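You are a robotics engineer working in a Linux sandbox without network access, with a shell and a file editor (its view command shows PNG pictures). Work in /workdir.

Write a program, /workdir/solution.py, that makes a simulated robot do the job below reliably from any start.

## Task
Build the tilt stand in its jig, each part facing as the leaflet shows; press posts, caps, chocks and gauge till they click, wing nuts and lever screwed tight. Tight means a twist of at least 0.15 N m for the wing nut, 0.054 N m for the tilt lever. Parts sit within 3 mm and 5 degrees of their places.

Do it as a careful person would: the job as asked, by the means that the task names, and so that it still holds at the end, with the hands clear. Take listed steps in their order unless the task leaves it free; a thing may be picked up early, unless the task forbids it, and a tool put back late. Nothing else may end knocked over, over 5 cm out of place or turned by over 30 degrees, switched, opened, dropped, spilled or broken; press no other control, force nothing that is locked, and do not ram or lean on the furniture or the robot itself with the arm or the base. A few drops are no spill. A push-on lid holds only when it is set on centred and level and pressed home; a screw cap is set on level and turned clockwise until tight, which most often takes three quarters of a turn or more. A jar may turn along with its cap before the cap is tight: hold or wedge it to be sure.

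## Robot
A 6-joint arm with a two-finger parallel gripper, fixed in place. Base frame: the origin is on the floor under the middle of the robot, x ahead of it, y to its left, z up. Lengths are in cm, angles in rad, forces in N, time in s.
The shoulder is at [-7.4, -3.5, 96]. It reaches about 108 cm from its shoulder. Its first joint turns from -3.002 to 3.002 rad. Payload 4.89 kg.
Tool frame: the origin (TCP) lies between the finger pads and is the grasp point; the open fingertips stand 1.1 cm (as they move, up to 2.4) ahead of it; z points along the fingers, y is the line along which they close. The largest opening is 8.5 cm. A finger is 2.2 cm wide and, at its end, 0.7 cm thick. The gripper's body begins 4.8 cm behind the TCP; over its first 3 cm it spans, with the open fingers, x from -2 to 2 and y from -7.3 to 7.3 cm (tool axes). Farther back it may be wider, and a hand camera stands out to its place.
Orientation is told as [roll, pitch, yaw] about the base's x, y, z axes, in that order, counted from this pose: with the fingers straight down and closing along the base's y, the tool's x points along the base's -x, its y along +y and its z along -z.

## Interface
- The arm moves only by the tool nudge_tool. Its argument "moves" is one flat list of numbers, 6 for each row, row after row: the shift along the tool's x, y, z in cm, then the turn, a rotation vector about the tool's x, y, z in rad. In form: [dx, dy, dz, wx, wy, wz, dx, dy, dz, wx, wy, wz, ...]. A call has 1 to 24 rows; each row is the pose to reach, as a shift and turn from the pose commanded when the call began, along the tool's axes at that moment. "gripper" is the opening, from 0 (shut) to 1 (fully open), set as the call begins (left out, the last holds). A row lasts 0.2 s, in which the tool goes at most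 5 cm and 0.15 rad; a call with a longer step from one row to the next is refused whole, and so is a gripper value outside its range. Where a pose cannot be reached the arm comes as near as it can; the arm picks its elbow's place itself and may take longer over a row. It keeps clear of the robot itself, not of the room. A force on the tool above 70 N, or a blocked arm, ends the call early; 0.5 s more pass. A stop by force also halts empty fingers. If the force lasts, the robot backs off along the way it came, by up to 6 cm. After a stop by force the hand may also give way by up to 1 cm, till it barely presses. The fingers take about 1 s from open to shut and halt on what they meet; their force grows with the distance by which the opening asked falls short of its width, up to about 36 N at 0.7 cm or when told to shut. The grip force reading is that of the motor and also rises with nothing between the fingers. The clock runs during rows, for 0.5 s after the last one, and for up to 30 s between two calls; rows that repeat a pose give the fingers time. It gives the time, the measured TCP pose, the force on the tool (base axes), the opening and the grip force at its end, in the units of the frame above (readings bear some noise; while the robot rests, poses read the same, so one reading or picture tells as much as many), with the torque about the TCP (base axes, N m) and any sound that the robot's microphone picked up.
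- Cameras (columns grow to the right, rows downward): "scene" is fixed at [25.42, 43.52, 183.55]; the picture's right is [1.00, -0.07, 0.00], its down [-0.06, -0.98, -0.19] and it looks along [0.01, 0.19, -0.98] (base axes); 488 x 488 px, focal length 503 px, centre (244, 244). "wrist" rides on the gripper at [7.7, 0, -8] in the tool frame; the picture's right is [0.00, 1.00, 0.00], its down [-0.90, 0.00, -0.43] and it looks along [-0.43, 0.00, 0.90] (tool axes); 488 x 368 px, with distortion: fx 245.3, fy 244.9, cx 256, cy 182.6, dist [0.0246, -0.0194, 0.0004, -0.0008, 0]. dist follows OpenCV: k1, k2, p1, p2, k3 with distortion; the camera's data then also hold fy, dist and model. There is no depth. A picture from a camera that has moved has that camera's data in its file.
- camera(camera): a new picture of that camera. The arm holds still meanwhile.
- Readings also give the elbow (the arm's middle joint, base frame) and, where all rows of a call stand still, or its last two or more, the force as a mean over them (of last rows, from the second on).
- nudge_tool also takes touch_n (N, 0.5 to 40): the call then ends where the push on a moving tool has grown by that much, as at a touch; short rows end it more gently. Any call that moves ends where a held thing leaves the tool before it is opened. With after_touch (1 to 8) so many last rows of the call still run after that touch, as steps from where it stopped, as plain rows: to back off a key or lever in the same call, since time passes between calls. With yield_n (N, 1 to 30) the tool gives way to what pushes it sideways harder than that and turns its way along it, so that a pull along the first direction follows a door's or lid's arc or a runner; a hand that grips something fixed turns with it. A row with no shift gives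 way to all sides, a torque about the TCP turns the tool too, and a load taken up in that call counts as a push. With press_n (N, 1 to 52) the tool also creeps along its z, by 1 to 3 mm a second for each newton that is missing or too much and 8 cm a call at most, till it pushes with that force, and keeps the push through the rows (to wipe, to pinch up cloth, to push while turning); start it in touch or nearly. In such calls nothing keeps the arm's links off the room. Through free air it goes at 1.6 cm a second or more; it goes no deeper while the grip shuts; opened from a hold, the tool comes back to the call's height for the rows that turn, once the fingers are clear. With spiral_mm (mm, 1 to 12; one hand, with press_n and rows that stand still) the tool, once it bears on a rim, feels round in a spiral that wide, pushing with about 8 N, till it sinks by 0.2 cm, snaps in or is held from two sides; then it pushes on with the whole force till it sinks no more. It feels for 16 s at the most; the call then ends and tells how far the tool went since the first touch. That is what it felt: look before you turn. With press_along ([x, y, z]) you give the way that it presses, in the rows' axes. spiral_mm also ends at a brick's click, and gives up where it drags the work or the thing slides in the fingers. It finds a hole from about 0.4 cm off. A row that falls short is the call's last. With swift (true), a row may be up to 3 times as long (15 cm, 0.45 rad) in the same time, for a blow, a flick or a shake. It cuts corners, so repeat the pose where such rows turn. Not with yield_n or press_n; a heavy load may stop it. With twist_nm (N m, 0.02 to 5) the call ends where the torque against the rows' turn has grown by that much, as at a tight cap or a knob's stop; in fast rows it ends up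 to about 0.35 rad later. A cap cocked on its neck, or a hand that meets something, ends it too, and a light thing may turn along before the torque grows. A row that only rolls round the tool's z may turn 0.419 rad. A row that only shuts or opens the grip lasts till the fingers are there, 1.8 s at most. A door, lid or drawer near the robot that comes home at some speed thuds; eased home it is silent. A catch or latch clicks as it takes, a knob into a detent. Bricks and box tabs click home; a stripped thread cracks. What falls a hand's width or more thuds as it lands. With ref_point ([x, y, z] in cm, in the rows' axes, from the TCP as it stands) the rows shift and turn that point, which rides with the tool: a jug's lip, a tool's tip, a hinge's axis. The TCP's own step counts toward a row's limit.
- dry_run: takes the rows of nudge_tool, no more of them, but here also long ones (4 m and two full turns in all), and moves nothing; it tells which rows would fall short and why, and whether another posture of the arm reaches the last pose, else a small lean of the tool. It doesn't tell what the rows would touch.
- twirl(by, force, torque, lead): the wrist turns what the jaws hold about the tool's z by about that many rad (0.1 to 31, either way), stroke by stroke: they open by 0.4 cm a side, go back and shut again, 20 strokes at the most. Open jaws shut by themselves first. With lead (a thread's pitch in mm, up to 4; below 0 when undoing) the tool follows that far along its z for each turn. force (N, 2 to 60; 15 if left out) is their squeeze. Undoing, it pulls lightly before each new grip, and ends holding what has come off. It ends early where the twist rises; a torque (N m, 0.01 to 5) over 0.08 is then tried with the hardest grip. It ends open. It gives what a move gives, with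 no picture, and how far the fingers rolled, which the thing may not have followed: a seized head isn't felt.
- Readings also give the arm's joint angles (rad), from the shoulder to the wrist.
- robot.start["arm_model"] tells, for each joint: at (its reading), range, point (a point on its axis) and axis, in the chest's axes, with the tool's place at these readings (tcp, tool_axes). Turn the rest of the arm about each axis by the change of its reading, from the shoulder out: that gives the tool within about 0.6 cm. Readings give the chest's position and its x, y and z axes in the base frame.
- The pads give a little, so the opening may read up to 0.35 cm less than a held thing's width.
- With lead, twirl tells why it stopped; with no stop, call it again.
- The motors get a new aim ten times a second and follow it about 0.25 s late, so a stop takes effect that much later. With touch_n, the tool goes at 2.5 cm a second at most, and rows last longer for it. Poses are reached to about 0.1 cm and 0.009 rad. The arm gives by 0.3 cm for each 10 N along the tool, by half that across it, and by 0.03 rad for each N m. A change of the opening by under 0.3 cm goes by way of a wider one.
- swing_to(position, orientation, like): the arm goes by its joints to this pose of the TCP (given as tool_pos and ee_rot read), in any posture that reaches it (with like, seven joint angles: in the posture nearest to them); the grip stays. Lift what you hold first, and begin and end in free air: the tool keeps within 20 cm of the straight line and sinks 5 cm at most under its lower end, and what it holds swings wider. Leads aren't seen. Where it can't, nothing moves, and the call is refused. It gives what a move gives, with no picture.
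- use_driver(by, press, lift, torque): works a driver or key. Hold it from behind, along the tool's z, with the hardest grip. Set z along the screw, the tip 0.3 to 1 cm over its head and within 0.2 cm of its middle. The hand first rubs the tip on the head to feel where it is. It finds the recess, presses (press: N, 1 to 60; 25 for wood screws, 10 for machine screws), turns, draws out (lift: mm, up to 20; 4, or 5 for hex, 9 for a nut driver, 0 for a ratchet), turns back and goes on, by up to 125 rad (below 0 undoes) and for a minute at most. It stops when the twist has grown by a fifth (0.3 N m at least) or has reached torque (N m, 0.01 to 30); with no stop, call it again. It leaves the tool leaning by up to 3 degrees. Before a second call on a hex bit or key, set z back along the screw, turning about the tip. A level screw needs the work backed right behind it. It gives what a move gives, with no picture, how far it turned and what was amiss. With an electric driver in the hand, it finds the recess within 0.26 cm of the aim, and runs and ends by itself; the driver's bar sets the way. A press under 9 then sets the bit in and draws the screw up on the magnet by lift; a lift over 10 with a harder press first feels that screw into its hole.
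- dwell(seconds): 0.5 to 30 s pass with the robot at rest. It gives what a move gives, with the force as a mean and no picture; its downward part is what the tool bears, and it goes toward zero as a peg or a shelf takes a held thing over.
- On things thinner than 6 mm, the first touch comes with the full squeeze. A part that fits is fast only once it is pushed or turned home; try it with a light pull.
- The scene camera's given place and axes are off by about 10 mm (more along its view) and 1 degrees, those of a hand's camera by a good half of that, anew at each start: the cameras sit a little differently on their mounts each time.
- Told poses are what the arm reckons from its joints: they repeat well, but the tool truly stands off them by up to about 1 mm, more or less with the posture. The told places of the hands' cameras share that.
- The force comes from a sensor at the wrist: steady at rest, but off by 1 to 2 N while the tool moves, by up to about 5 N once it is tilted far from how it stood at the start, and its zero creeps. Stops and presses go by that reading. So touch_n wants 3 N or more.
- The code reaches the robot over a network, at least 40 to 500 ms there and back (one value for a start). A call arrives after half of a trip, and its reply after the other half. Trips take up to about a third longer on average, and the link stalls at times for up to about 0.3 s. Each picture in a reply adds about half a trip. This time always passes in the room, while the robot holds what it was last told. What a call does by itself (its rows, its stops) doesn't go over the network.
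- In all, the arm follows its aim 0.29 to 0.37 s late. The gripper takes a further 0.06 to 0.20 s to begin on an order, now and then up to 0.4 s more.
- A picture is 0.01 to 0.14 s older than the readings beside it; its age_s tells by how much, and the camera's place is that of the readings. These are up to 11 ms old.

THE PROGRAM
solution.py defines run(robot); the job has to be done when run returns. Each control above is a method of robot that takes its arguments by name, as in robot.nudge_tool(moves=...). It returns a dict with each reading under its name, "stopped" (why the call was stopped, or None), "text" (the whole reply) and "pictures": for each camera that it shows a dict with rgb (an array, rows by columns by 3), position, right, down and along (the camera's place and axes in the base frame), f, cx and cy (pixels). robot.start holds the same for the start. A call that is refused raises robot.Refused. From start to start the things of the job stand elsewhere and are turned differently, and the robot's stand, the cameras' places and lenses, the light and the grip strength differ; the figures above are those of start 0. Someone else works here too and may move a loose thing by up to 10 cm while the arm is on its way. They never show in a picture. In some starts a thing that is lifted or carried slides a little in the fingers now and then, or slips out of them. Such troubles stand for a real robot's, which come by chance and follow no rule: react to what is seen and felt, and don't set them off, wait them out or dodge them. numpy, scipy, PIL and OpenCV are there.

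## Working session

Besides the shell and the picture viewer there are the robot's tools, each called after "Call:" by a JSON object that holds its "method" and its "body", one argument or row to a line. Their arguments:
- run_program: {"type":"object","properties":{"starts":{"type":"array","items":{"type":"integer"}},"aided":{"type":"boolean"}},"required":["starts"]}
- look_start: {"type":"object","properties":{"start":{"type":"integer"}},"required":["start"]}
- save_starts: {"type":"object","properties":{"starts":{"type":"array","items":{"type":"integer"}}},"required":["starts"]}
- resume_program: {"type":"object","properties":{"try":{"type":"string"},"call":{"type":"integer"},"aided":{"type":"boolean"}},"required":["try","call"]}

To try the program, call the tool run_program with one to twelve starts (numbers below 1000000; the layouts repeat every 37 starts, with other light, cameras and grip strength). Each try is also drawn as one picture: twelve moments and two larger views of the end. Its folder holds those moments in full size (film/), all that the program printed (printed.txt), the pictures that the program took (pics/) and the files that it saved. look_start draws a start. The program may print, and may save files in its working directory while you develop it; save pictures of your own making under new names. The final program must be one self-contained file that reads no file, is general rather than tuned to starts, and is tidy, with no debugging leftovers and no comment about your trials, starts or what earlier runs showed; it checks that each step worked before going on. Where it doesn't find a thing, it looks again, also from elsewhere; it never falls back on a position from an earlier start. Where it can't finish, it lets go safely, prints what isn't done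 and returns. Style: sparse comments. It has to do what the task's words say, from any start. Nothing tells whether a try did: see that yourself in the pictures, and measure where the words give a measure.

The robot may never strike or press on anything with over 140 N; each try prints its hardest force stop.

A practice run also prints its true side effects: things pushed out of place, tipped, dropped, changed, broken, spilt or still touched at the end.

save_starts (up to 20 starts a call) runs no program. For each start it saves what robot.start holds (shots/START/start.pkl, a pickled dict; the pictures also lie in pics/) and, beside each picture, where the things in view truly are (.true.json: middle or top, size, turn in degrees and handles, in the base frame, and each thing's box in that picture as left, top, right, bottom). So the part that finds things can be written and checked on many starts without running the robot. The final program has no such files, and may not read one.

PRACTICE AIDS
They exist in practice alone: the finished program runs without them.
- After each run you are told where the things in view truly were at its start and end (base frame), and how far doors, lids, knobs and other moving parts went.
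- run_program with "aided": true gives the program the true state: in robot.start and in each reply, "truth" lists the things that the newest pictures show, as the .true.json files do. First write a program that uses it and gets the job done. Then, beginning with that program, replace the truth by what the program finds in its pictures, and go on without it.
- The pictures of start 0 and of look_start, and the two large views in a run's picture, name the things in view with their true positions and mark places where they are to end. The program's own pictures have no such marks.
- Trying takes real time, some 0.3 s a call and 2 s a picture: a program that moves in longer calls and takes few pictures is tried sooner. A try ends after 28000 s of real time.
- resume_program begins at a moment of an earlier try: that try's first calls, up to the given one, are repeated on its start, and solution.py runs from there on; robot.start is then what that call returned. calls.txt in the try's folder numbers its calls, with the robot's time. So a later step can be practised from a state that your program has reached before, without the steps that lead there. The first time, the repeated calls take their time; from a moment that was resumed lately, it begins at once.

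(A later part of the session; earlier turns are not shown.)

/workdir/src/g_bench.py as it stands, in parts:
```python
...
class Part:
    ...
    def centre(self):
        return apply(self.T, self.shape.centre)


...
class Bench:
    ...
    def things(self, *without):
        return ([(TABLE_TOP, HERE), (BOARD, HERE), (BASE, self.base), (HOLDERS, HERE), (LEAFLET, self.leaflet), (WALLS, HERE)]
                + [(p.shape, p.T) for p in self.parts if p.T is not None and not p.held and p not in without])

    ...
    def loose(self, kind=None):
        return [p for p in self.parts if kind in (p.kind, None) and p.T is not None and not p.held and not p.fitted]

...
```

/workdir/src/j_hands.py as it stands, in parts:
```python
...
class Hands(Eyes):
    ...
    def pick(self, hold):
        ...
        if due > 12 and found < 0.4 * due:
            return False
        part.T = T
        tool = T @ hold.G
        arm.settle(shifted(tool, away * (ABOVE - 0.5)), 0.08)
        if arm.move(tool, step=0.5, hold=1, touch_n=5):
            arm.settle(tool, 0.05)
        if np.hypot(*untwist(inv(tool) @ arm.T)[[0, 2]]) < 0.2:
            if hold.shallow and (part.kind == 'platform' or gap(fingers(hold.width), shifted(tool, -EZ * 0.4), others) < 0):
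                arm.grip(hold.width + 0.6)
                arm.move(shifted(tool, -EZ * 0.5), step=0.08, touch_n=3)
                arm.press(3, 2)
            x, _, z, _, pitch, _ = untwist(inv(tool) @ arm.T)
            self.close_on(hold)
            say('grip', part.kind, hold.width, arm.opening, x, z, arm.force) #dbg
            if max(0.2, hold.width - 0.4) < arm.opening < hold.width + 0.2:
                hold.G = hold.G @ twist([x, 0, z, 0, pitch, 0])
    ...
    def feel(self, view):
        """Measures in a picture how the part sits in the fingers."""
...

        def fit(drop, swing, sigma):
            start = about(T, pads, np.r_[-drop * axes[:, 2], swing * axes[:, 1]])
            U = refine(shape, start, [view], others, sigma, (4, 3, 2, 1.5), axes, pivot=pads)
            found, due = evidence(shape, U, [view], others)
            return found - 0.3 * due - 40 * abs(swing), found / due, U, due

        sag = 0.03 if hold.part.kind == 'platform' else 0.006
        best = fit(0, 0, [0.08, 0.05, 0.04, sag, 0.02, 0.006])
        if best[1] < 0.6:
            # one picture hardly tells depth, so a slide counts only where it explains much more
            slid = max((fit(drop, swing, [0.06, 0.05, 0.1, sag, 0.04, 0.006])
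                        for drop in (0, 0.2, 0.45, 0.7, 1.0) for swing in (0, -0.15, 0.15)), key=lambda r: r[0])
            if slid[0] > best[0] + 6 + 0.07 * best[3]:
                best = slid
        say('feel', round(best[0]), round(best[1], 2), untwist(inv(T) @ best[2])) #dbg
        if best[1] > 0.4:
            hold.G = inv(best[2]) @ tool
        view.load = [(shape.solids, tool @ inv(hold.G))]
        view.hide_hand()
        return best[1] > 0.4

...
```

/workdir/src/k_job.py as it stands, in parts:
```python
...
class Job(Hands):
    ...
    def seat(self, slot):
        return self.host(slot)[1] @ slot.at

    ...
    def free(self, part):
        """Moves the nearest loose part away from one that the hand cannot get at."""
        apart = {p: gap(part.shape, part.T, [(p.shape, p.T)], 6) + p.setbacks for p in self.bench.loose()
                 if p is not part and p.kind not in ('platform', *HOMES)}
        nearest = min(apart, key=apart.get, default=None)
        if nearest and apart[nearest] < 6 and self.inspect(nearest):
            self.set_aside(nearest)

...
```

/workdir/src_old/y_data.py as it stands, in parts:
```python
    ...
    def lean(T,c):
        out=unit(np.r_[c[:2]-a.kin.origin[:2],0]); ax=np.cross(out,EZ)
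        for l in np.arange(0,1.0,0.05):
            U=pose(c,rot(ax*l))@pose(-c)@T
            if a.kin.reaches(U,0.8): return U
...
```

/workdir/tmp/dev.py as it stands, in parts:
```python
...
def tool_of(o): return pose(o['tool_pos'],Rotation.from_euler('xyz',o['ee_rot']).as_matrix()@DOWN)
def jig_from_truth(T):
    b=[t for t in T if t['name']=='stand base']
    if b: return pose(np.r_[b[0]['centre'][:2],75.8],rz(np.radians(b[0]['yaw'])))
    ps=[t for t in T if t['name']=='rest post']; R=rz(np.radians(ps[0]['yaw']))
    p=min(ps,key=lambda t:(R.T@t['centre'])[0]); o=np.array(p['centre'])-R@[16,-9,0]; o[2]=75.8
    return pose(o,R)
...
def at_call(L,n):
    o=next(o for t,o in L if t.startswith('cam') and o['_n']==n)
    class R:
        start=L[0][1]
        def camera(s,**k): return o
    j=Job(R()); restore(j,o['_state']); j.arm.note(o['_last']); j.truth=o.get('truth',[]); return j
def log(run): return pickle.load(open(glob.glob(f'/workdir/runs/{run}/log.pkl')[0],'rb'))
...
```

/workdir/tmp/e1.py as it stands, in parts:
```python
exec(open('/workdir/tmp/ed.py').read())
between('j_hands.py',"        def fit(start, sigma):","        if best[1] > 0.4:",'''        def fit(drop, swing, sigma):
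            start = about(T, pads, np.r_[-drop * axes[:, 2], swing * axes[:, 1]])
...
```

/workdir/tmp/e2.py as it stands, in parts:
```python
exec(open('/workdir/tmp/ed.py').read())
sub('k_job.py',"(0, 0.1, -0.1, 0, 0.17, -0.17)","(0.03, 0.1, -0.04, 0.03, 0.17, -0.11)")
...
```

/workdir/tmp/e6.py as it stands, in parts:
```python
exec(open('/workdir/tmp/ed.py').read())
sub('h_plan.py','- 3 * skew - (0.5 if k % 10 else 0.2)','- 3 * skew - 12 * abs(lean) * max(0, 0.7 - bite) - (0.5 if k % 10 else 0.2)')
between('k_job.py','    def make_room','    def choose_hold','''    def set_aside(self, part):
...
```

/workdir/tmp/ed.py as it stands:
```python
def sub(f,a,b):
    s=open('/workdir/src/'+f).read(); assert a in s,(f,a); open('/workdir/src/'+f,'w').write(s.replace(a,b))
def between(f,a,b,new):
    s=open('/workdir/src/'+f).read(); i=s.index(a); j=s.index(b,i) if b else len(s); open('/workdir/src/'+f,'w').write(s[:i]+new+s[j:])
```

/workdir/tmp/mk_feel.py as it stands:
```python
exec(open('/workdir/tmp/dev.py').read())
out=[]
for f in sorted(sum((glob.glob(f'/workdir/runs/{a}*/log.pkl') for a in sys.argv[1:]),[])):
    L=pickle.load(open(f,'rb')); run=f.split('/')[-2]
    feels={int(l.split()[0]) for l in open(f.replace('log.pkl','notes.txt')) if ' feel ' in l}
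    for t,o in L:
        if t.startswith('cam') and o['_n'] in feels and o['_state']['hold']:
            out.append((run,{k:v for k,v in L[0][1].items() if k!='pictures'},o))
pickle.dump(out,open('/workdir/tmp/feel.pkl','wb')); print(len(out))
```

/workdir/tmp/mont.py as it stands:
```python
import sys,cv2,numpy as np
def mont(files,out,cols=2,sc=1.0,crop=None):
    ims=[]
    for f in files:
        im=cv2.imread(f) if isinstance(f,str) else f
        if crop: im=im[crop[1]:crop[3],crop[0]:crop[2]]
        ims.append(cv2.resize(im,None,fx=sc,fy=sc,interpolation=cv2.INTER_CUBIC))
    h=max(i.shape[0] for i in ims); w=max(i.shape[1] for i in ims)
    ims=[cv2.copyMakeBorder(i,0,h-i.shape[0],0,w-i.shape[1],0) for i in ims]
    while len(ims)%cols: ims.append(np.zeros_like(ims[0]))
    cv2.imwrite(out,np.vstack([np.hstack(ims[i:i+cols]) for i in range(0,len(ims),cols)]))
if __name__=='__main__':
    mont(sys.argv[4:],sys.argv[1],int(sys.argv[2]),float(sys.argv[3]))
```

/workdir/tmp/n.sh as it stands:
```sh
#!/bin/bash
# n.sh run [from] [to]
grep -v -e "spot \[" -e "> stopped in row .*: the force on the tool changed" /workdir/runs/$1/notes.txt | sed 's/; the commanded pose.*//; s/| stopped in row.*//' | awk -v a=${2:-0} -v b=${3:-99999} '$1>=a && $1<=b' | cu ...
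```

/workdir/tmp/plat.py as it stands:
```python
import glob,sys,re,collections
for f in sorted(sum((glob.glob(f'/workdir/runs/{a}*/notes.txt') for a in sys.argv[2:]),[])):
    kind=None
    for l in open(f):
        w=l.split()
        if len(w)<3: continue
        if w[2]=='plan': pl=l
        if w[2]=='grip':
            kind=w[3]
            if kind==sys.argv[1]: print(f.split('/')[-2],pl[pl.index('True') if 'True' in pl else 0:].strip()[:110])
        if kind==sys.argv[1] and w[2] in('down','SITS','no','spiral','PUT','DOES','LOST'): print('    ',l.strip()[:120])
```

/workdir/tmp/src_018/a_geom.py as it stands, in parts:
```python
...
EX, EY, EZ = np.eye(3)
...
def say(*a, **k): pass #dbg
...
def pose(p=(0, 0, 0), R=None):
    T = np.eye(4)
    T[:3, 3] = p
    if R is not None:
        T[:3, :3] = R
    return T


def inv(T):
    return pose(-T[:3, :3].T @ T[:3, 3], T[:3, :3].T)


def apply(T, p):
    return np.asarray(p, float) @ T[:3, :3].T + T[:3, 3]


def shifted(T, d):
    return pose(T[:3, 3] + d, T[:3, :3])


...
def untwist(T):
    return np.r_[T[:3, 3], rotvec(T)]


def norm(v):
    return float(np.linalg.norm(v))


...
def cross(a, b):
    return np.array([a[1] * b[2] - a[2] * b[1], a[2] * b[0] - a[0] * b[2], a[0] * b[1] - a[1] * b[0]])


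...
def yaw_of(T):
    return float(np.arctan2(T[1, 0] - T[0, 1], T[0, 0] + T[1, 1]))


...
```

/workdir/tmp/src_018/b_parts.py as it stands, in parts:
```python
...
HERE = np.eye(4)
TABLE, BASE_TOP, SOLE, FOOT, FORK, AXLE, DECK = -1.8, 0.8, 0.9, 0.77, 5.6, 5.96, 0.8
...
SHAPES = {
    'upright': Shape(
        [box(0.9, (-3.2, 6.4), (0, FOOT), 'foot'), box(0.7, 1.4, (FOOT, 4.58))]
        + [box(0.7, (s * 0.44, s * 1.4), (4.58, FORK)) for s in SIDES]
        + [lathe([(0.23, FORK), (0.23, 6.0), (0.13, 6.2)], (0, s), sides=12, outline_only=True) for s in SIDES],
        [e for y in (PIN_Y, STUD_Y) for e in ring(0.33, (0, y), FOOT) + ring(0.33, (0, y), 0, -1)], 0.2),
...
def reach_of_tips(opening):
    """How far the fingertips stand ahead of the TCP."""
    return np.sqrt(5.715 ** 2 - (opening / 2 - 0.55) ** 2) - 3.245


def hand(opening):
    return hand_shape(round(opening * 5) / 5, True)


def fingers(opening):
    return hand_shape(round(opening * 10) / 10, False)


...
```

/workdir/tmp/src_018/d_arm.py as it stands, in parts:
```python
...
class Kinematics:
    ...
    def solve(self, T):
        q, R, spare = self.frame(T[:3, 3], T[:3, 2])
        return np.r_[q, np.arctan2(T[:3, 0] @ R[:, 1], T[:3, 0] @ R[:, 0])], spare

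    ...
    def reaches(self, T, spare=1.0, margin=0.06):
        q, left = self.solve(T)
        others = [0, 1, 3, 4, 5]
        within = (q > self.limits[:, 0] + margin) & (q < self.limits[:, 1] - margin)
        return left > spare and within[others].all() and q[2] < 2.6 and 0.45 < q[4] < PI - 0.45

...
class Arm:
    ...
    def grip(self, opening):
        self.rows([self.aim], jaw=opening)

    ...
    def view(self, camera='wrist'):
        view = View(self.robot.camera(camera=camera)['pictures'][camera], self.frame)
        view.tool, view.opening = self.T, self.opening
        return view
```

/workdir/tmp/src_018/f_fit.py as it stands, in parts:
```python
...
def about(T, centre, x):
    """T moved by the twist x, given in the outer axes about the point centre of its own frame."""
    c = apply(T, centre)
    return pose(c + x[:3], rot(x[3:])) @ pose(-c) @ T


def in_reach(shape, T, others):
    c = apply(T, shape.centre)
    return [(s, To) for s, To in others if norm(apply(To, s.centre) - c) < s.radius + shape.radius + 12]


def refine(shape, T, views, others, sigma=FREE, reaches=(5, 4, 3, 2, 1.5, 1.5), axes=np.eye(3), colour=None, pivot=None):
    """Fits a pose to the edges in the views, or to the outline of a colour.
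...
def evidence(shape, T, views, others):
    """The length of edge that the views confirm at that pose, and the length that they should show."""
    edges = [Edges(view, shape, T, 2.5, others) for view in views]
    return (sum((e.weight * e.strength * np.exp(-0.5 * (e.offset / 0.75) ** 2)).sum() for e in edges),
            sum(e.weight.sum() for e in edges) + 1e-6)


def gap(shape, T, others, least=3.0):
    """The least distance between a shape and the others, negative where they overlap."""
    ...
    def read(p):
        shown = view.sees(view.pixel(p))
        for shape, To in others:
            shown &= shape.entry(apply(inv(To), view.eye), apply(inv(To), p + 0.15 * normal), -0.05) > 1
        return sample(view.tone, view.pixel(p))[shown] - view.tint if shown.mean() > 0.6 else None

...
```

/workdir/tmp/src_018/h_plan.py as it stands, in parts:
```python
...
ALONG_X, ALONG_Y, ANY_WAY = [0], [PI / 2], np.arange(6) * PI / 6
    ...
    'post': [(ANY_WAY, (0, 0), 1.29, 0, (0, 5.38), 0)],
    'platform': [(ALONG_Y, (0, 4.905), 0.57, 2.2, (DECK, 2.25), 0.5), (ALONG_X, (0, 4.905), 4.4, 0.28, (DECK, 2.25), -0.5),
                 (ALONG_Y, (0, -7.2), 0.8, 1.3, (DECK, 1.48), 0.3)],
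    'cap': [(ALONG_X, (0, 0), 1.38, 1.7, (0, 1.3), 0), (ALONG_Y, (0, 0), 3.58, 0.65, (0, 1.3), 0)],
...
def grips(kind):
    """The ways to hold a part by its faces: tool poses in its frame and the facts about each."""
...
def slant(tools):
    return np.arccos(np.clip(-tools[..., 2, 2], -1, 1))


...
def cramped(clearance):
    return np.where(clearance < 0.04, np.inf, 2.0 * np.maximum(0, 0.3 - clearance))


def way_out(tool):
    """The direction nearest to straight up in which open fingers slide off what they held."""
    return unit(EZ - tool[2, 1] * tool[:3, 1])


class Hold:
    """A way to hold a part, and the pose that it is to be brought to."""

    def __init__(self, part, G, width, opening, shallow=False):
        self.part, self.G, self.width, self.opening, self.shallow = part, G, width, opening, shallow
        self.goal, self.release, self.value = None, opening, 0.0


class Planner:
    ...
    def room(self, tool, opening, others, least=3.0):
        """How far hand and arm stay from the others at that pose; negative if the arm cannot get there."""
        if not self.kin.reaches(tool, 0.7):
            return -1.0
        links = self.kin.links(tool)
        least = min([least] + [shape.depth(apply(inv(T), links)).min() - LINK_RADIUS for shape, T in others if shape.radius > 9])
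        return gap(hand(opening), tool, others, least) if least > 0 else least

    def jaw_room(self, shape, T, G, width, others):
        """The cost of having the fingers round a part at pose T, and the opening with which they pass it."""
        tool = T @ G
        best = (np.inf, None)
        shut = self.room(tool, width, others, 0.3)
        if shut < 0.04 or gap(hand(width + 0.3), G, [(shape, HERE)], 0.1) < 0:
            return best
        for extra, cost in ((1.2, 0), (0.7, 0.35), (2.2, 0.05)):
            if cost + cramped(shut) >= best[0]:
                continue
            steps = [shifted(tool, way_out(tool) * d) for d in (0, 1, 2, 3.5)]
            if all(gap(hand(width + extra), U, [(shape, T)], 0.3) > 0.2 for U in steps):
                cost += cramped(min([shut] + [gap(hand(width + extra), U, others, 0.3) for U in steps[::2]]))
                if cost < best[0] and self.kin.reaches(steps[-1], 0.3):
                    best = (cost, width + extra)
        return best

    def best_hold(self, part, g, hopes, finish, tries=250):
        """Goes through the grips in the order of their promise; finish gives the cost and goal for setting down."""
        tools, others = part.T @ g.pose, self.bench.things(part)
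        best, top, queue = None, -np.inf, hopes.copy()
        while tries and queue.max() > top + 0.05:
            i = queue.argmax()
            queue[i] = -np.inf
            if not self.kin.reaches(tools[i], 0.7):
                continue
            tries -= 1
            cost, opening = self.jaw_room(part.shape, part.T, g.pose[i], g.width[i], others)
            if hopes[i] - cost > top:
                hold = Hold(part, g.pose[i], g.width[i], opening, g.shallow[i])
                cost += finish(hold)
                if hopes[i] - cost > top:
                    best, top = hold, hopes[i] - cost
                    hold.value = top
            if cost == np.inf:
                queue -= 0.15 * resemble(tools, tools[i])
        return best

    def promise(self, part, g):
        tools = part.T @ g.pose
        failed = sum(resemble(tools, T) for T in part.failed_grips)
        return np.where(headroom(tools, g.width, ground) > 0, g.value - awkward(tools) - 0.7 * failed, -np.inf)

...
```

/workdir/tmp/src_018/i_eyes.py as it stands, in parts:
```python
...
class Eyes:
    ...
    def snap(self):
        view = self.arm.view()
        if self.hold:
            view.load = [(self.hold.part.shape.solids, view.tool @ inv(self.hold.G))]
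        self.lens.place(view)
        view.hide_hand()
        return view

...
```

```bash
cd /workdir && cat > tmp/t1.py <<'E'
exec(open('/workdir/tmp/dev.py').read())
L=log('019_start3'); J=jig_from_truth(L[0][1]['truth'])
fr=[o for t,o in L if t.startswith('cam')][-1]['_state']['frame']
print('frame err',untwist(inv(J)@fr))
for t,o in L[1:]:
    if 305<=o['_n']<=347:
        tr=[(apply(inv(fr),x['centre']).round(2),x['yaw']+45,x.get('tilt')) for x in o.get('truth',[]) if 'nut' in x['name'] and apply(inv(fr),x['centre'])[0]>0]
        if t.startswith('cam'):
            h=o['_state']['hold']; T=inv(fr)@tool_of(o['_last'])
            print(o['_n'],'cam',tr,'est',h and apply(T@inv(h[1]),SHAPES['nut'].centre).round(2))
        else:
            T=inv(fr)@tool_of(o); print(o['_n'],T[:3,3].round(2),round(np.degrees(np.arctan2(T[1,0],T[0,0]))),round(np.degrees(slant(T)),1),o['opening'],(np.array(o['force'])@fr[:3,:3]).round(1),o['torque'],o['stopped'])
E
python3 tmp/t1.py | cut -c1-170; python3 tmp/mk_feel.py 015 018 019; python3 tmp/v_feel.py 019_start3:316 019_start3:323 019_start3:330 019_start3:266
```

```text
frame err [-0.018 -0.019  0.046  0.     0.    -0.   ]
305 cam [] est None
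306 [-33.72 -16.05   4.92] -123 0.2 1.56 [-0.1  1.1 -0.1] [-0.11, 0.11, 0.01] None
307 [-33.69 -16.03   1.97] -124 0.3 1.56 [-0.6  0.8  0.1] [-0.1, 0.04, 0.02] None
308 [-33.73 -15.96   1.9 ] -124 0.3 1.56 [-0.1  0.5 -0. ] [-0.03, 0.06, -0.02] None
309 [-33.73 -15.96   1.9 ] -123 0.2 1.56 [-0.9  0.5 -0. ] [-0.1, -0.05, 0.01] None
310 [-33.69 -16.01   1.96] -124 0.5 1.56 [-0.4  0.6 -0.1] [-0.07, 0.02, 0.02] None
311 [-33.69 -16.02   1.97] -123 0.4 1.56 [-0.1  0.9 -0.6] [-0.08, 0.1, -0.01] None
312 [-33.69 -16.02   1.96] -123 0.3 0.4 [-0.4  1.1 -0.4] [-0.1, 0.07, 0.01] None
313 [-33.72 -16.07   4.45] -123 0.3 0.4 [-0.6  0.1 -1. ] [-0.06, -0.01, -0.02] None
314 [ 3.56  2.55 13.87] 17 0.2 0.4 [-0.4  0.5 -0.6] [-0.09, -0.03, 0.03] None
315 [8.9  5.18 7.59] 39 0.3 0.4 [-0.4  0.8 -0. ] [-0.11, 0.05, 0.02] None
316 cam [(array([8.88, 5.09, 4.55]), 39.0, 0)] est [8.89 5.17 4.77]
317 [8.9  5.18 7.14] 40 1.2 0.4 [-0.6  0.8  0.2] [-0.11, 0.03, 0.02] None
318 [8.88 5.21 7.  ] 39 1.4 0.4 [-0.7  0.7 -0.6] [-0.11, -0.01, 0.0] None
319 [8.9  5.18 7.12] 39 1.4 0.4 [-0.6  0.6 -1. ] [-0.1, -0.01, -0.02] None
320 [8.83 5.18 7.09] 40 1.4 0.4 [-0.1  0.6 -0.3] [-0.02, 0.04, -0.01] None
321 [8.85 5.22 6.64] 40 1.0 0.4 [-0.6  1.6 -2.4] [-0.13, -0.12, -0.01] stopped in row 7: the force on the tool changed by as much as was asked; the commanded pose now lie
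322 [8.9  5.19 7.45] 40 1.0 0.4 [-0.1  1.4 -2.8] [-0.13, -0.11, -0.01] None
323 cam [(array([8.88, 5.09, 4.45]), 40.0, 3)] est [8.92 5.21 4.62]
324 [8.79 5.26 7.07] 40 2.9 0.4 [-0.5  4.3 -1.3] [-0.14, -0.15, 0.04] None
325 [8.86 5.26 7.05] 40 3.2 0.4 [-3.5  5.8 -1.7] [-0.11, -0.24, -0.03] None
326 [8.88 5.26 7.06] 40 3.5 0.4 [-2.1  6.4 -2.1] [-0.02, -0.14, 0.03] None
327 [8.88 5.26 7.07] 40 3.5 0.4 [-1.8  6.2 -1.6] [0.01, -0.05, 0.01] None
328 [8.93 5.25 6.88] 40 3.5 0.4 [-1.8  3.5 -1.8] [-0.08, -0.09, 0.04] stopped in row 4: the force on the tool changed by as much as was asked; the commanded pose now lies
329 [8.99 5.05 7.48] 40 3.6 0.4 [-1.4  1.3 -2.6] [-0.09, -0.06, 0.03] None
330 cam [(array([8.8 , 5.02, 4.45]), 40.0, 3)] est [8.91 5.04 4.51]
331 [8.94 5.21 7.15] 40 3.9 0.4 [-0.1  1.3 -1.4] [-0.11, 0.16, 0.03] None
332 [8.91 5.21 7.2 ] 40 3.6 0.4 [-0.9  1.3 -1.7] [-0.1, 0.21, 0.05] None
333 [8.9  5.19 7.24] 40 3.5 0.4 [-1.1  3.6 -0.6] [0.02, 0.25, 0.02] None
334 [8.92 5.21 7.19] 40 3.6 0.4 [-3.3  2.9  0.6] [0.04, 0.23, 0.0] None
335 [8.95 5.26 6.88] 40 3.6 0.4 [-2.1  3.7 -1.6] [-0.12, 0.06, 0.01] stopped in row 6: the force on the tool changed by as much as was asked; the commanded pose now lies 
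336 [9.03 5.4  6.54] 39 3.9 0.4 [-1.8  0.7  1.7] [-0.06, -0.04, -0.02] stopped in row 5: it sank and bears again, or is held from two sides; the commanded pose is now the
337 [9.09 5.38 6.77] 62 3.6 0.0 [-0.8  0.8  0.5] [-0.14, -0.01, 0.0] stopped in row 20: the held thing left the tool; the commanded pose is now the measured one
338 [9.07 5.36 6.79] 40 4.0 0.0 [-0.8  0.5  0.1] [-0.14, -0.04, 0.02] None
339 [9.07 5.35 7.49] 40 4.0 0.0 [-0.7  1.  -0.4] [-0.16, 0.03, 0.01] None
340 [9.07 5.34 7.47] 40 4.0 0.0 [-0.8  1.1 -0.6] [-0.2, 0.02, 0.01] None
341 [ 9.06  5.38 14.02] 41 4.0 0.0 [-0.6  1.1 -0.9] [-0.14, 0.06, -0.01] None
342 [12.03  5.33 14.81] 1 3.2 8.52 [-1.1  0.6 -0.7] [-0.15, -0.02, 0.0] None
343 cam [(array([8.88, 5.23, 3.35]), 69.0, 0)] est None
344 [ 7.4   2.64 14.84] -120 2.8 8.52 [-0.4  0.6  0.1] [-0.05, 0.03, 0.0] None
345 cam [(array([8.88, 5.23, 3.35]), 69.0, 0)] est None
346 [ 7.4   7.95 14.86] 120 2.7 8.52 [-0.8  1.  -0. ] [-0.15, 0.02, 0.01] None
347 cam [(array([8.88, 5.23, 3.35]), 69.0, 0)] est None
652
019_start3:316 [(array([-8.732,  5.301,  2.854]), 0), (array([8.875, 5.093, 4.554]), 0)] [8.949 5.229 4.764] 1.2173051083229907 [8.929 5.212 4.728] 1.183956767813967
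019_start3:323 [(array([-8.661,  5.23 ,  2.954]), 3), (array([8.875, 5.093, 4.454]), 3)] [8.939 5.256 4.626] 2.790341935962255 [8.952 5.27  4.646] 3.1866715426373307
019_start3:330 [(array([-8.732,  5.159,  3.554]), 3), (array([8.804, 5.022, 4.454]), 3)] [8.864 5.034 4.526] 0.15729609346367743 [9.154 5.27  4.193] 21.580994220555827
019_start3:266 [(array([-8.803,  5.23 ,  4.854]), 0), (array([-33.688, -15.989,  -0.946]), 0)] [-8.845  5.208  4.898] 0.6301126407529118 [-8.833  5.224  4.929] 0.7754767062956337
```

View /workdir/tmp/o.png

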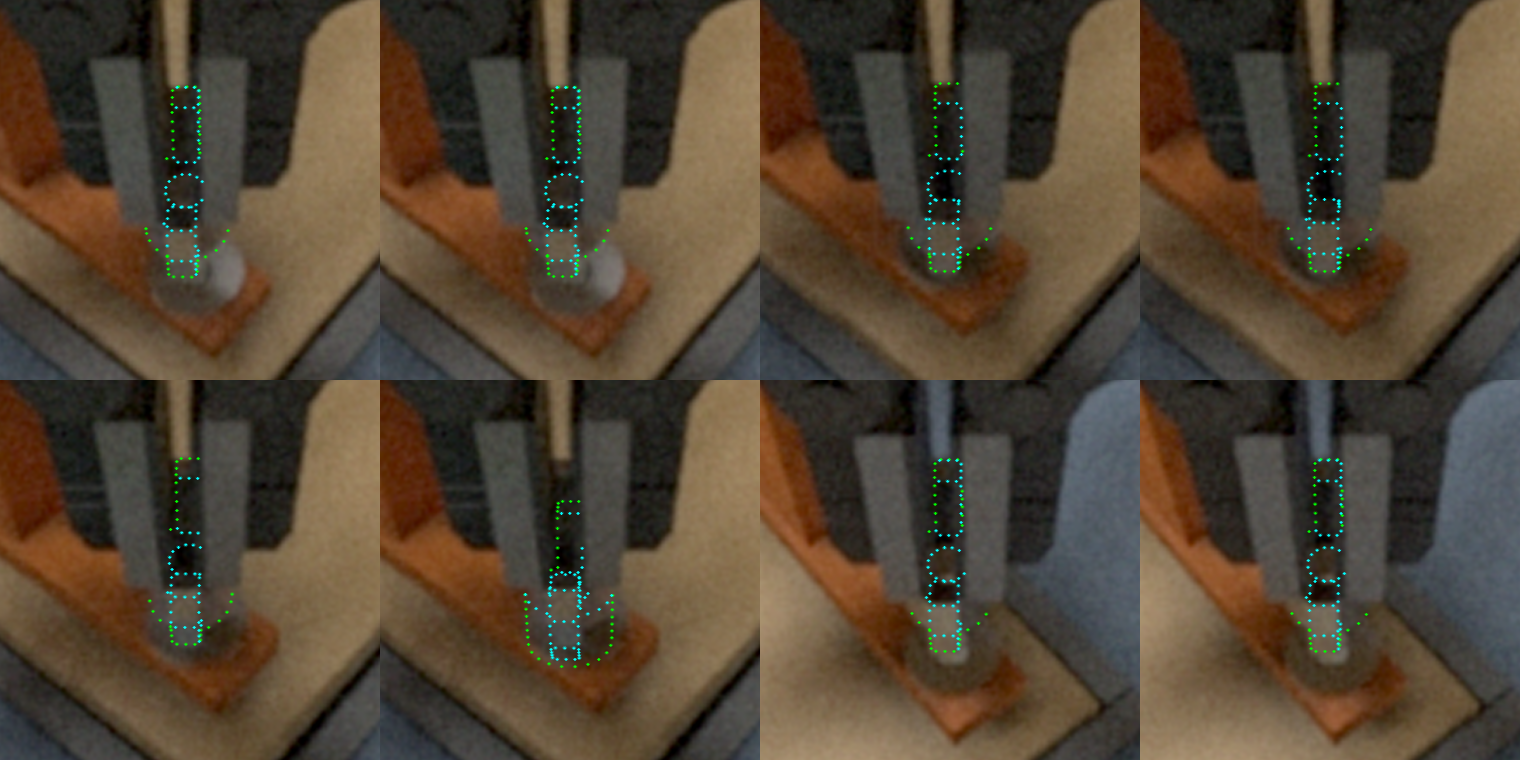

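```bash
cd /workdir && python3 tmp/plat.py platform 019 | grep -v SITS | cut -c1-150; W=170 tmp/n.sh 019_start6 325 365;  W=170 tmp/n.sh 019_start18 308 345
```

```text
019_start1 True 0.8 3 3 value -0.678 slant 0 0 G [0 -7.2 3.448] to [0 0 5.96] 0
     342 t679 down 0 0.636 1.1 [-0.636 0.637 -1.5] [-0.002 -0.023]
     349 t689 down 1 0.901 1.1 [-0.212 -0.353 -1.7] [0.039 -0.051]
     356 t698 down 2 0.851 1.1 [-0.849 -0.141 -2] [-0.032 0.01]
     363 t709 down 3 0.178 1.1 [-0.424 -0.283 -1.9] [0.016 -0.014]
019_start11 True 0.57 1.77 1.77 value -0.118 slant 0.392 0.393 G [-0.943 4.905 3.802] to [0 0 5.96] 0
     324 t600 down 0 0.091 1.1 [0.299 0.6 -0.3] [-0.015 0.017]
019_start12 True 0.57 1.77 1.77 value 0.218 slant 0.13 0.131 G [-0.281 4.905 3.662] to [0 0 5.96] 0
     348 t664 down 0 1.013 1.1 [-0.778 0.212 -1.5] [0.054 0]
     355 t674 down 1 0.913 1.1 [-0.071 0.071 -1.1] [0.063 0.039]
     362 t683 down 2 0.893 1.1 [-0.919 -0.495 -1] [-0.076 0.012]
     369 t694 down 3 0.027 1.1 [-0.141 -0.424 -1.2] [0.006 0.017]
019_start17 True 0.57 1.77 1.77 value 0.218 slant 0.132 0.131 G [-0.281 4.905 3.662] to [0 0 5.96] 0
     315 t552 down 0 0.045 1.1 [0.07 -0.354 -1.5] [-0.047 0.023]
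019_start18 True 4.4 6.6 6.6 value -1.555 slant 0.391 0.393 G [0 4.196 3.237] to [0 0 5.96] 0
     323 t563 LOST platform 0 [10.16 9.097 14.273]
019_start18 True 0.57 1.77 1.77 value -0.685 slant 0.685 0.654 G [-1.732 4.905 3.783] to [0 0 5.96] 0
     353 t608 down 0 0.029 1.1 [1.9 -0.2 -1.5] [-0.015 0.052]
019_start21 True 0.8 3 3 value -0.678 slant 0.001 0 G [0 -7.2 3.448] to [0 0 5.96] 0
     359 t629 down 0 0.664 1.1 [0 0.141 -2] [0.002 0.001]
     366 t638 down 1 0.019 1.1 [-0.142 -0.424 -2.5] [-0.01 -0.042]
019_start22 True 0.57 1.77 1.77 value 0.379 slant 0.001 0 G [-0 4.905 3.564] to [0 0 5.96] 0
     375 t744 down 0 -0.032 1.1 [-0.071 0.354 -1.2] [0.027 0.04]
019_start24 True 0.57 1.77 1.77 value 0.379 slant 0.001 0 G [-0 4.905 3.564] to [0 0 5.96] 0
     326 t574 down 0 -0.103 1.1 [0.001 -1.3 -2.5] [-0.018 0.063]
019_start5 True 0.57 1.77 1.77 value -0.087 slant 0.262 0.262 G [-0.652 4.905 3.957] to [0 0 5.96] 0
     341 t667 down 0 0.012 1.1 [-0.849 -0.283 -0.9] [0.03 0.013]
019_start6 True 0.57 1.77 1.77 value -0.087 slant 0.262 0.262 G [-0.652 4.905 3.957] to [0 0 5.96] 0
     342 t688 LOST platform 0 [18.599 14.007 14.784]
019_start6 True 0.57 1.77 1.77 value -0.118 slant 0.392 0.393 G [-0.943 4.905 3.802] to [0 0 5.96] 0
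     372 t738 down 0 0.047 1.1 [0.354 0.07 -1.5] [0.012 0.083]
019_start7 True 0.57 1.77 1.77 value 0.379 slant 0.001 0 G [-0 4.905 3.564] to [0 0 5.96] 0
     338 t602 down 0 -0.056 1.1 [-0.283 -0.566 -1.5] [0.015 0.03]
328 t663 inspect platform 734 0.8 inf [21.282 8.887 2.265] 0
328 t663 plan True 0.57 1.77 1.77 value -0.087 slant 0.262 0.262 G [-0.652 4.905 3.957] to [0 0 5.96] 0
330 t669 last look [0.005 0.01 -0.021 -0.002 -0.002 0.001] 267 341
339 t682 grip platform 0.57 0.59 -0.039 0.009 [0.333 0.785 0.25]
341 t687    > stopped in row 8: the held thing left the tool
342 t688 LOST platform 0 [18.599 14.007 14.784]
355 t708 inspect platform 757 0.76 inf [21.038 9.504 2.265] 0.002
355 t708 plan True 0.57 1.77 1.77 value -0.118 slant 0.392 0.393 G [-0.943 4.905 3.802] to [0 0 5.96] 0
357 t710 last look [-0.004 0.007 -0.02 0.001 0.001 0] 259 336
364 t721 grip platform 0.57 0.59 0.072 -0.086 [0.495 0.424 -0.06]
310 t541 inspect platform 344 0.76 inf [21.35 8.878 2.27] 0.002
310 t541 plan True 4.4 6.6 6.6 value -1.555 slant 0.391 0.393 G [0 4.196 3.237] to [0 0 5.96] 0
312 t545 last look [-0.037 0.011 -0.022 0.002 -0.001 -0.001] 284 370
320 t556 grip platform 4.4 4.41 0.055 0.017 [0.59 -0.02 0.07]
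322 t561    > stopped in row 15: the held thing left the tool
323 t563 LOST platform 0 [10.16 9.097 14.273]
336 t580 inspect platform 662 0.79 inf [14.057 15.551 1.893] 0.218
336 t580 plan True 0.57 1.77 1.77 value -0.685 slant 0.685 0.654 G [-1.732 4.905 3.783] to [0 0 5.96] 0
338 t583 last look [0.004 -0.021 0.022 0 -0.002 0] 253 321
345 t592 grip platform 0.57 0.59 -0.001 0.069 [2.03 -0.53 -0.35]
```

```bash
cd /workdir && cat > tmp/t2.py <<'E'
exec(open('/workdir/tmp/dev.py').read())
for run in ('018_start9','019_start18','018_start52'):
    N=open(f'/workdir/runs/{run}/notes.txt').read().splitlines()
    n=int(next(l for l in N if 'plan True 4.4' in l).split()[0])
    L=log(run); n2=next(o['_n'] for t,o in L if t.startswith('cam') and o['_n']>n)
    j=at_call(L,n2); P=j.bench.parts[0]; slot=j.slots[8]; goal=j.seat(slot)
    g=grips('platform'); hopes=j.plan.promise(P,g)-(0.8+2*g.shallow)*g.lean-0.5*g.offset
    print(run,P.T[:3,3],yaw_of(P.T),j.arm.kin.origin,[(p.kind,p.centre.round(1)) for p in j.bench.loose() if p is not P and norm(p.centre-P.centre)<16])
    oth=j.bench.things(P)
    for w in (0.57,0.8):
        idx=[i for i in np.argsort(-hopes) if g.width[i]==w and hopes[i]>-np.inf and g.lean[i]<1.1]
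        seen=set(); cnt=collections.Counter()
        for i in idx:
            if not j.arm.kin.reaches(P.T@g.pose[i],0.7): cnt['reach']+=1; continue
            key=(round(g.lean[i],2),np.sign(g.pose[i][0,2]))
            if key in seen: continue
            c,op=j.plan.jaw_room(P.shape,P.T,g.pose[i],w,oth); c2,_=j.plan.jaw_room(P.shape,goal,g.pose[i],w,oth)
            if c+c2<np.inf: seen.add(key); print('  ',w,key,round(hopes[i],2),round(float(c),2),round(float(c2),2),j.arm.kin.solve(P.T@g.pose[i])[1].round(1))
            else: cnt['pick' if c==np.inf else 'seat']+=1
            if len(seen)>3 or sum(cnt.values())-cnt['reach']>300: break
        print('  ',w,cnt)
E
python3 tmp/t2.py
```

```text
018_start9 [20.557 10.52   1.492] 0.0005834991763798252 [-24.776 -72.282  20.063] []
   0.57 (np.float64(0.92), np.float64(1.0)) -1.36 0.05 0.05 0.7
   0.57 (np.float64(0.79), np.float64(1.0)) -1.71 0.0 0.0 0.7
   0.57 Counter({'reach': 3026, 'pick': 2})
   0.8 (np.float64(0.0), np.float64(0.0)) -0.58 0.05 0.05 4.0
   0.8 (np.float64(0.13), np.float64(1.0)) -0.98 0.05 0.05 5.8
   0.8 (np.float64(0.13), np.float64(-1.0)) -0.98 0.05 0.05 2.0
   0.8 (np.float64(0.26), np.float64(1.0)) -1.75 0.05 0.05 7.5
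   0.8 Counter({'pick': 252, 'reach': 134})
019_start18 [20.547 10.475  1.494] 0.0016567306385042258 [-28.043 -71.467  20.143] [('chock', array([13. , -1.9,  0.9]))]
   0.57 (np.float64(0.92), np.float64(1.0)) -4.06 0.05 0.05 0.7
   0.57 (np.float64(0.79), np.float64(1.0)) -5.11 0.0 0.0 0.7
   0.57 Counter({'reach': 3101, 'pick': 4})
   0.8 (np.float64(0.0), np.float64(0.0)) -0.58 0.05 0.05 3.0
   0.8 (np.float64(0.13), np.float64(1.0)) -0.98 0.05 0.05 4.9
   0.8 (np.float64(0.13), np.float64(-1.0)) -0.98 0.05 0.05 0.9
   0.8 (np.float64(0.26), np.float64(1.0)) -1.75 0.05 0.05 6.7
   0.8 Counter({'pick': 250, 'reach': 154})
018_start52 [20.498 10.476  1.49 ] 0.0003932329413063282 [-24.749 -72.255  20.214] [('chock', array([ 7.3, 15.9,  0.9]))]
   0.57 (np.float64(0.92), np.float64(1.0)) -1.27 0.0 0.0 0.7
   0.57 (np.float64(0.79), np.float64(1.0)) -1.57 0.0 0.0 0.8
   0.57 (np.float64(1.05), np.float64(1.0)) -5.38 0.0 0.0 0.7
   0.57 Counter({'reach': 2991, 'pick': 9})
   0.8 (np.float64(0.0), np.float64(0.0)) -0.58 0.05 0.05 4.1
   0.8 (np.float64(0.13), np.float64(1.0)) -0.98 0.05 0.05 5.9
   0.8 (np.float64(0.13), np.float64(-1.0)) -0.98 0.05 0.05 2.1
   0.8 (np.float64(0.26), np.float64(1.0)) -1.75 0.05 0.05 7.6
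   0.8 Counter({'pick': 256, 'reach': 130})
```

```bash
cd /workdir && cat > tmp/t_feel3.py <<'E'
exec(open('/workdir/tmp/dev.py').read())
from multiprocessing import Pool
D=pickle.load(open('/workdir/tmp/feel.pkl','rb'))
VAR=[(0.08,0.04,0.02),(0.05,0.05,0.006),(0.04,0.08,0.006),(0.03,0.12,0.006),(0.04,0.08,0.02)]
def one(i):
    run,st,o=D[i]; j=at_call([('s',st),('cam',o)],o['_n']); hold=j.hold; view=j.snap(); shape,tool=hold.part.shape,view.tool
    N=open(f'/workdir/runs/{run}/notes.txt').read().splitlines()
    prev=[l.split()[2] for l in N if l.split()[0].isdigit() and int(l.split()[0])<o['_n'] and l.split()[2] in('grip','feel')]
    if prev[-1]!='grip': return None
    T=tool@inv(hold.G); c=shape.centre
    J=jig_from_truth(st['truth']); tr=[t for t in j.truth if t['name'].endswith(hold.part.kind)]
    if not tr: return None
    t=min(tr,key=lambda t:norm(apply(inv(J),t['centre'])-apply(T,c))); p=apply(inv(j.arm.frame),t['centre'])
    if norm(p-apply(T,c))>3: return None
    view.free[:]=True
    others = in_reach(shape, T, j.bench.things()) + [(fingers(view.opening), tool)]
    axes = np.c_[cross(tool[:3, 1], way_out(tool)), tool[:3, 1], way_out(tool)]
    pads = apply(hold.G, EZ * (reach_of_tips(hold.width) - 0.5))
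    sag = 0.03 if hold.part.kind == 'platform' else 0.006
    out=[(apply(T,c)-p)@axes]
    for sx,sz,sw in VAR:
        U=refine(shape, T, [view], others, [sx,0.05,sz,sag,sw,0.006], (4, 3, 2, 1.5), axes, pivot=pads); out.append((apply(U,c)-p)@axes)
    return run,o['_n'],hold.part.kind,np.array(out)
with Pool(os.cpu_count()) as P: R=[r for r in P.map(one,range(len(D))) if r]
for k in SHAPES:
    a=np.array([r[3] for r in R if r[2]==k]); print(k,len(a))
    print('   x mean',a[:,:,0].mean(0),'std',a[:,:,0].std(0)); print('   z mean',a[:,:,2].mean(0),'std',a[:,:,2].std(0))
for r in R:
    if r[3][0,2]>0.19 and r[2] not in('platform','upright'): print(r[:3],r[3][:,0].round(2),r[3][:,2].round(2))
E
python3 tmp/t_feel3.py
```

```text
upright 77
   x mean [-0.002  0.007  0.006  0.005  0.004  0.005] std [0.057 0.047 0.047 0.046 0.046 0.047]
   z mean [0.038 0.037 0.04  0.041 0.043 0.04 ] std [0.093 0.079 0.076 0.074 0.073 0.076]
washer 83
   x mean [ 0.014  0.004 -0.005 -0.007 -0.002  0.002] std [0.07  0.069 0.069 0.071 0.071 0.07 ]
   z mean [0.031 0.043 0.052 0.054 0.047 0.045] std [0.091 0.084 0.081 0.081 0.082 0.08 ]
nut 82
   x mean [-0.005 -0.001 -0.002 -0.008 -0.01  -0.012] std [0.062 0.06  0.056 0.055 0.056 0.056]
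   z mean [0.04  0.053 0.057 0.066 0.068 0.069] std [0.075 0.068 0.064 0.062 0.063 0.062]
post 62
   x mean [-0.051 -0.032 -0.027 -0.025 -0.031 -0.029] std [0.054 0.06  0.057 0.056 0.054 0.056]
   z mean [ 0.02   0.002 -0.007 -0.01  -0.004 -0.004] std [0.064 0.065 0.059 0.06  0.06  0.063]
platform 32
   x mean [ 0.015 -0.012 -0.012 -0.012 -0.011 -0.012] std [0.072 0.065 0.065 0.065 0.065 0.065]
   z mean [0.214 0.168 0.168 0.168 0.168 0.168] std [0.124 0.137 0.137 0.138 0.138 0.138]
cap 83
   x mean [0.004 0.017 0.018 0.017 0.015 0.015] std [0.06  0.058 0.055 0.054 0.055 0.06 ]
   z mean [ 0.006 -0.006 -0.007 -0.007 -0.005 -0.007] std [0.062 0.069 0.071 0.076 0.078 0.079]
chock 81
   x mean [0.006 0.024 0.025 0.027 0.024 0.027] std [0.055 0.048 0.045 0.044 0.043 0.043]
   z mean [0.061 0.031 0.029 0.024 0.027 0.024] std [0.067 0.063 0.062 0.063 0.064 0.063]
gauge 30
   x mean [0.018 0.015 0.009 0.01  0.011 0.017] std [0.055 0.056 0.057 0.057 0.056 0.056]
   z mean [0.006 0.002 0.011 0.01  0.009 0.   ] std [0.065 0.069 0.067 0.069 0.07  0.073]
lever 36
   x mean [-0.026 -0.061 -0.059 -0.06  -0.056 -0.063] std [0.055 0.052 0.052 0.051 0.05  0.051]
   z mean [0.053 0.101 0.097 0.1   0.094 0.106] std [0.054 0.059 0.059 0.061 0.061 0.063]
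('015_start29', 479, 'chock') [-0.04 -0.08 -0.07 -0.05 -0.04 -0.05] [0.25 0.19 0.17 0.14 0.12 0.14]
('018_start2', 414, 'chock') [-0.05 -0.06 -0.05 -0.05 -0.05 -0.05] [0.24 0.16 0.15 0.14 0.13 0.14]
('018_start37', 530, 'chock') [-0.03  0.09  0.08  0.08  0.07  0.08] [0.2  0.14 0.12 0.09 0.07 0.09]
('018_start68', 247, 'nut') [ 0.02 -0.07 -0.01  0.01  0.02 -0.03] [0.22 0.21 0.2  0.17 0.16 0.15]
('018_start9', 128, 'washer') [ 0.    0.02 -0.   -0.01 -0.01  0.  ] [0.19 0.21 0.24 0.25 0.25 0.23]
('018_start9', 207, 'nut') [-0.05 -0.1  -0.08 -0.07 -0.06 -0.08] [0.23 0.22 0.21 0.2  0.18 0.2 ]
('019_start17', 134, 'washer') [0.02 0.03 0.03 0.02 0.02 0.03] [0.2  0.2  0.21 0.21 0.21 0.2 ]
('019_start17', 157, 'nut') [-0.04  0.01 -0.01 -0.03 -0.04 -0.03] [0.19 0.22 0.24 0.26 0.28 0.27]
('019_start3', 173, 'washer') [-0.08 -0.12 -0.1  -0.08 -0.07 -0.08] [0.44 0.4  0.38 0.36 0.35 0.36]
('019_start3', 316, 'nut') [-0.07 -0.14 -0.1  -0.08 -0.07 -0.1 ] [0.22 0.2  0.17 0.14 0.12 0.16]
```

```bash
cd /workdir && cat > tmp/e3.py <<'E'
exec(open('/workdir/tmp/ed.py').read())
between('j_hands.py',"        def fit(drop, swing, sigma):","        say('feel'",'''        sigma = [0.04, 0.05, 0.08, 0.03 if hold.part.kind == 'platform' else 0.006, 0.02 if shape.radius > 2.8 else 0.006, 0.006]

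        def fit(drop, swing):
            start = about(T, pads, np.r_[-drop * axes[:, 2], swing * axes[:, 1]])
            U = refine(shape, start, [view], others, sigma, (4, 3, 2, 1.5), axes, pivot=pads)
            found, due = evidence(shape, U, [view], others)
            return found - 0.3 * due - 50 * abs(swing), found / due, U

        best = fit(0, 0)
        if best[1] < 0.6 or shape.radius > 4:
            # one picture hardly tells depth, so a slide counts only where it explains much more
            slid = max(itertools.starmap(fit, itertools.product((0, 0.2, 0.45, 0.7, 1.0), (0, -0.1, 0.1, -0.2, 0.2))), key=lambda r: r[0])
            if slid[0] > best[0] + 12:
                best = slid
''')
sub('j_hands.py',"pads = apply(hold.G, EZ * (reach_of_tips(hold.width) - 0.5))\n\n        sigma","pads = apply(hold.G, EZ * (reach_of_tips(hold.width) - 0.5))\n        sigma")
sub('j_hands.py',"shifted(tool, -EZ * 0.4), others) < 0","shifted(tool, -EZ * 0.25), others) < 0")
# planner
sub('h_plan.py'," (ALONG_X, (0, 4.905), 4.4, 0.28, (DECK, 2.25), -0.5),\n                "," ")
sub('h_plan.py',"(DECK, 2.25), 0.5),  (ALONG_Y","(DECK, 2.25), 0.5), (ALONG_Y")
between('h_plan.py',"    def jaw_room(self","    def best_hold",'''    def jaw_room(self, shape, T, G, width, others):
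        """The cost of having the fingers round a part at pose T, and the opening with which they pass it."""
        tool = T @ G
        best = (np.inf, None)
        shut = self.room(tool, width, others, 0.3)
        steps = [shifted(tool, way_out(tool) * d) for d in (0, 1, 2, 3.5)]
        if shut < 0.04 or not self.kin.reaches(steps[-1], 0.3):
            return best
        for opening, cost in openings_round(shape, G, width):
            if cost + cramped(shut) < best[0] and all(gap(hand(opening), U, [(shape, T)], 0.3) > 0.2 for U in steps[1:]):
                cost += cramped(min([shut] + [gap(hand(opening), U, others, 0.3) for U in steps[::2]]))
                if cost < best[0]:
                    best = (cost, opening)
        return best

''')
sub('h_plan.py',"class Hold:",'''def openings_round(shape, G, width):
    """The openings, each with its cost, at which the fingers clear the part that they are to grip."""
    if gap(hand(width + 0.3), G, [(shape, HERE)], 0.1) >= 0:
        for extra, cost in ((1.2, 0), (0.7, 0.35), (2.2, 0.05)):
            if gap(hand(width + extra), G, [(shape, HERE)], 0.3) > 0.2:
                yield width + extra, cost


class Hold:''')
sub('h_plan.py',"            if not self.kin.reaches(tools[i], 0.7):\n                continue","            if not self.kin.reaches(tools[i], 0.7) or not any(openings_round(part.shape, g.pose[i], g.width[i])):\n                continue")
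E
python3 tmp/e3.py; grep -n "'platform': \[" -A2 src/h_plan.py; python3 -c "
exec(open('/workdir/tmp/dev.py').read())
print({k:round(s.radius,2) for k,s in SHAPES.items()})"; time python3 tmp/t_feel.py all; cat tmp/t_plan.py
```

```text
13:    'platform': [(ALONG_Y, (0, 4.905), 0.57, 2.2, (DECK, 2.25), 0.5), (ALONG_Y, (0, -7.2), 0.8, 1.3, (DECK, 1.48), 0.3)],
14-    'cap': [(ALONG_X, (0, 0), 1.38, 1.7, (0, 1.3), 0), (ALONG_Y, (0, 0), 3.58, 0.65, (0, 1.3), 0)],
15-    'chock': [(ALONG_X, (0, 0), 1.6, 1.7, (0, 1.2), 0), (ALONG_Y, (0, 0), 3.5, 0.8, (0, 1.7), 0)],
{'upright': np.float64(5.78), 'washer': np.float64(0.91), 'nut': np.float64(1.73), 'post': np.float64(2.77), 'platform': np.float64(10.95), 'cap': np.float64(2.03), 'chock': np.float64(2.11), 'gauge': np.float64(2.59), 'lever': np.float64(3.45)}
upright   90 before [0.046 0.05  0.066] after [0.048 0.045 0.064] mean [-0.009  0.011  0.027] slid 3
washer    123 before [0.053 0.057 0.079] after [0.054 0.055 0.079] mean [-0.016 -0.006  0.039] slid 3
nut       89 before [0.056 0.052 0.075] after [0.054 0.049 0.06 ] mean [0.003 0.01  0.066] slid 2
post      63 before [0.048 0.051 0.064] after [0.055 0.053 0.06 ] mean [-0.021 -0.017 -0.01 ] slid 1
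platform  57 before [0.068 0.049 0.068] after [0.057 0.047 0.095] mean [ 0.016 -0.027  0.045] slid 12
cap       83 before [0.055 0.045 0.062] after [0.057 0.042 0.092] mean [ 0.001  0.019 -0.014] slid 0
chock     81 before [0.044 0.049 0.064] after [0.047 0.04  0.062] mean [0.    0.022 0.022] slid 2
gauge     30 before [0.054 0.045 0.065] after [0.052 0.05  0.069] mean [-0.006  0.016  0.01 ] slid 0
lever     36 before [0.061 0.055 0.054] after [0.067 0.06  0.063] mean [0.023 0.031 0.106] slid 0
015_start14 48 upright [-0.07  0.02  0.22] [-0.11  0.07  0.22] 0.0 0.0 0.0 True
015_start14 327 platform [-0.17  0.08  0.36] [-0.11  0.06  0.2 ] 0.0 1.0 1.0 True
015_start15 104 upright [-0.15  0.09  0.4 ] [-0.13  0.05  0.15] 0.0 2.0 2.0 True
015_start16 171 washer [0.17 0.21 0.12] [ 0.21  0.23 -0.22] 0.0 6.0 1.0 True
015_start16 178 washer [ 0.08  0.17 -0.22] [ 0.07  0.16 -0.18] 0.0 0.0 4.0 True
015_start29 345 platform [-0.07 -0.01  0.29] [ 0.   -0.01  0.2 ] 0.0 1.0 1.0 True
015_start29 479 chock [ 0.05 -0.04  0.25] [ 0.05 -0.05  0.14] 0.0 0.0 0.0 True
015_start32 357 platform [0.08 0.1  0.25] [0.05 0.1  0.12] 0.0 1.0 2.0 True
015_start32 415 cap [ 0.02 -0.16 -0.08] [0.07 0.   0.02] 13.0 8.0 13.0 True
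015_start34 418 platform [-0.03 -0.06  0.7 ] [ 0.04 -0.01  0.09] 0.0 2.0 3.0 True
015_start34 468 cap [-0.04 -0.09  0.11] [-0.03 -0.   -0.48] 24.0 29.0 23.0 True
018_start19 318 platform [-0.04 -0.04  0.29] [0.02 0.01 0.12] 0.0 1.0 1.0 True
018_start4 359 platform [-0.08 -0.06  0.23] [ 0.   -0.07  0.09] 0.0 0.0 1.0 True
018_start45 242 nut [-0.27  0.05 -0.2 ] [-0.24  0.05 -0.17] 0.0 0.0 21.0 True
018_start45 266 nut [-0.19  0.01 -0.59] [-0.19 -0.01 -0.62] 0.0 0.0 10.0 True
018_start47 455 post [-0.02 -0.09 -1.28] [-0.02 -0.09 -1.28] 1.0 1.0 7.0 False
018_start47 484 platform [ 0.12 -0.03  0.41] [ 0.1  -0.05  0.17] 0.0 0.0 3.0 True
018_start47 512 platform [ 0.26 -0.13  0.37] [ 0.1  -0.14  0.36] 0.0 5.0 6.0 True
018_start47 675 chock [0.18 0.13 0.11] [0.07 0.08 0.1 ] 13.0 12.0 11.0 True
018_start52 74 upright [ 0.12 -0.17  0.39] [ 0.   -0.08  0.16] 0.0 1.0 3.0 True
018_start9 74 upright [ 0.02 -0.01  0.28] [0.01 0.   0.23] 0.0 1.0 1.0 True
018_start9 128 washer [ 0.08 -0.04  0.19] [ 0.07 -0.05  0.25] 0.0 0.0 1.0 True
018_start9 335 platform [0.04 0.03 0.36] [0.08 0.08 0.16] 0.0 1.0 2.0 True
019_start1 337 platform [-0.03 -0.    0.33] [ 0.03 -0.01  0.14] 0.0 1.0 2.0 True
019_start12 416 cap [ 0.03  0.01 -0.07] [ 0.07  0.02 -0.26] 0.0 0.0 0.0 True
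019_start17 157 nut [-0.01  0.06  0.19] [-0.01  0.04  0.26] 0.0 0.0 1.0 True
019_start17 310 platform [-0.06  0.02  0.34] [-0.04  0.07  0.19] 0.0 1.0 1.0 True
019_start17 478 lever [-0.04  0.07  0.16] [0.01 0.07 0.25] 0.0 0.0 0.0 True
019_start18 348 platform [-0.08 -0.09  0.23] [-0.01 -0.08  0.19] 0.0 1.0 1.0 True
019_start24 321 platform [-0.05 -0.04  0.13] [ 0.04 -0.02 -0.48] 0.0 1.0 1.0 True
019_start3 173 washer [ 0.04 -0.08  0.44] [ 0.09 -0.08  0.36] 0.0 0.0 17.0 True
exec(open('/workdir/tmp/dev.py').read())
def desc(p,hold): return hold and ' '.join(map(fmt,('w',hold.width,hold.opening,'val',hold.value,'slants',slant(p.T@hold.G),slant(hold.goal@hold.G),'to tilt',tilt_of(hold.goal),'y',hold.G[:3,1],'tip',apply(hold.G,EZ*reach_of_tips(hold.width)),hold.shallow)))
for run,n in (('015_start0',260),('015_start31',287),('015_start15',296),('015_start8',212),('015_start0',229)):
    L=log(run); ns=[o['_n'] for t,o in L if t.startswith('cam') and o['_n']>n]
    j=at_call(L,ns[0]); p=[p for p in j.bench.loose('nut')][0]
    t=time.time(); hold=j.plan.for_righting(p)
    print(run,desc(p,hold),round(time.time()-t,1))
real	0m42.392s
user	1m20.499s
sys	0m1.906s
```

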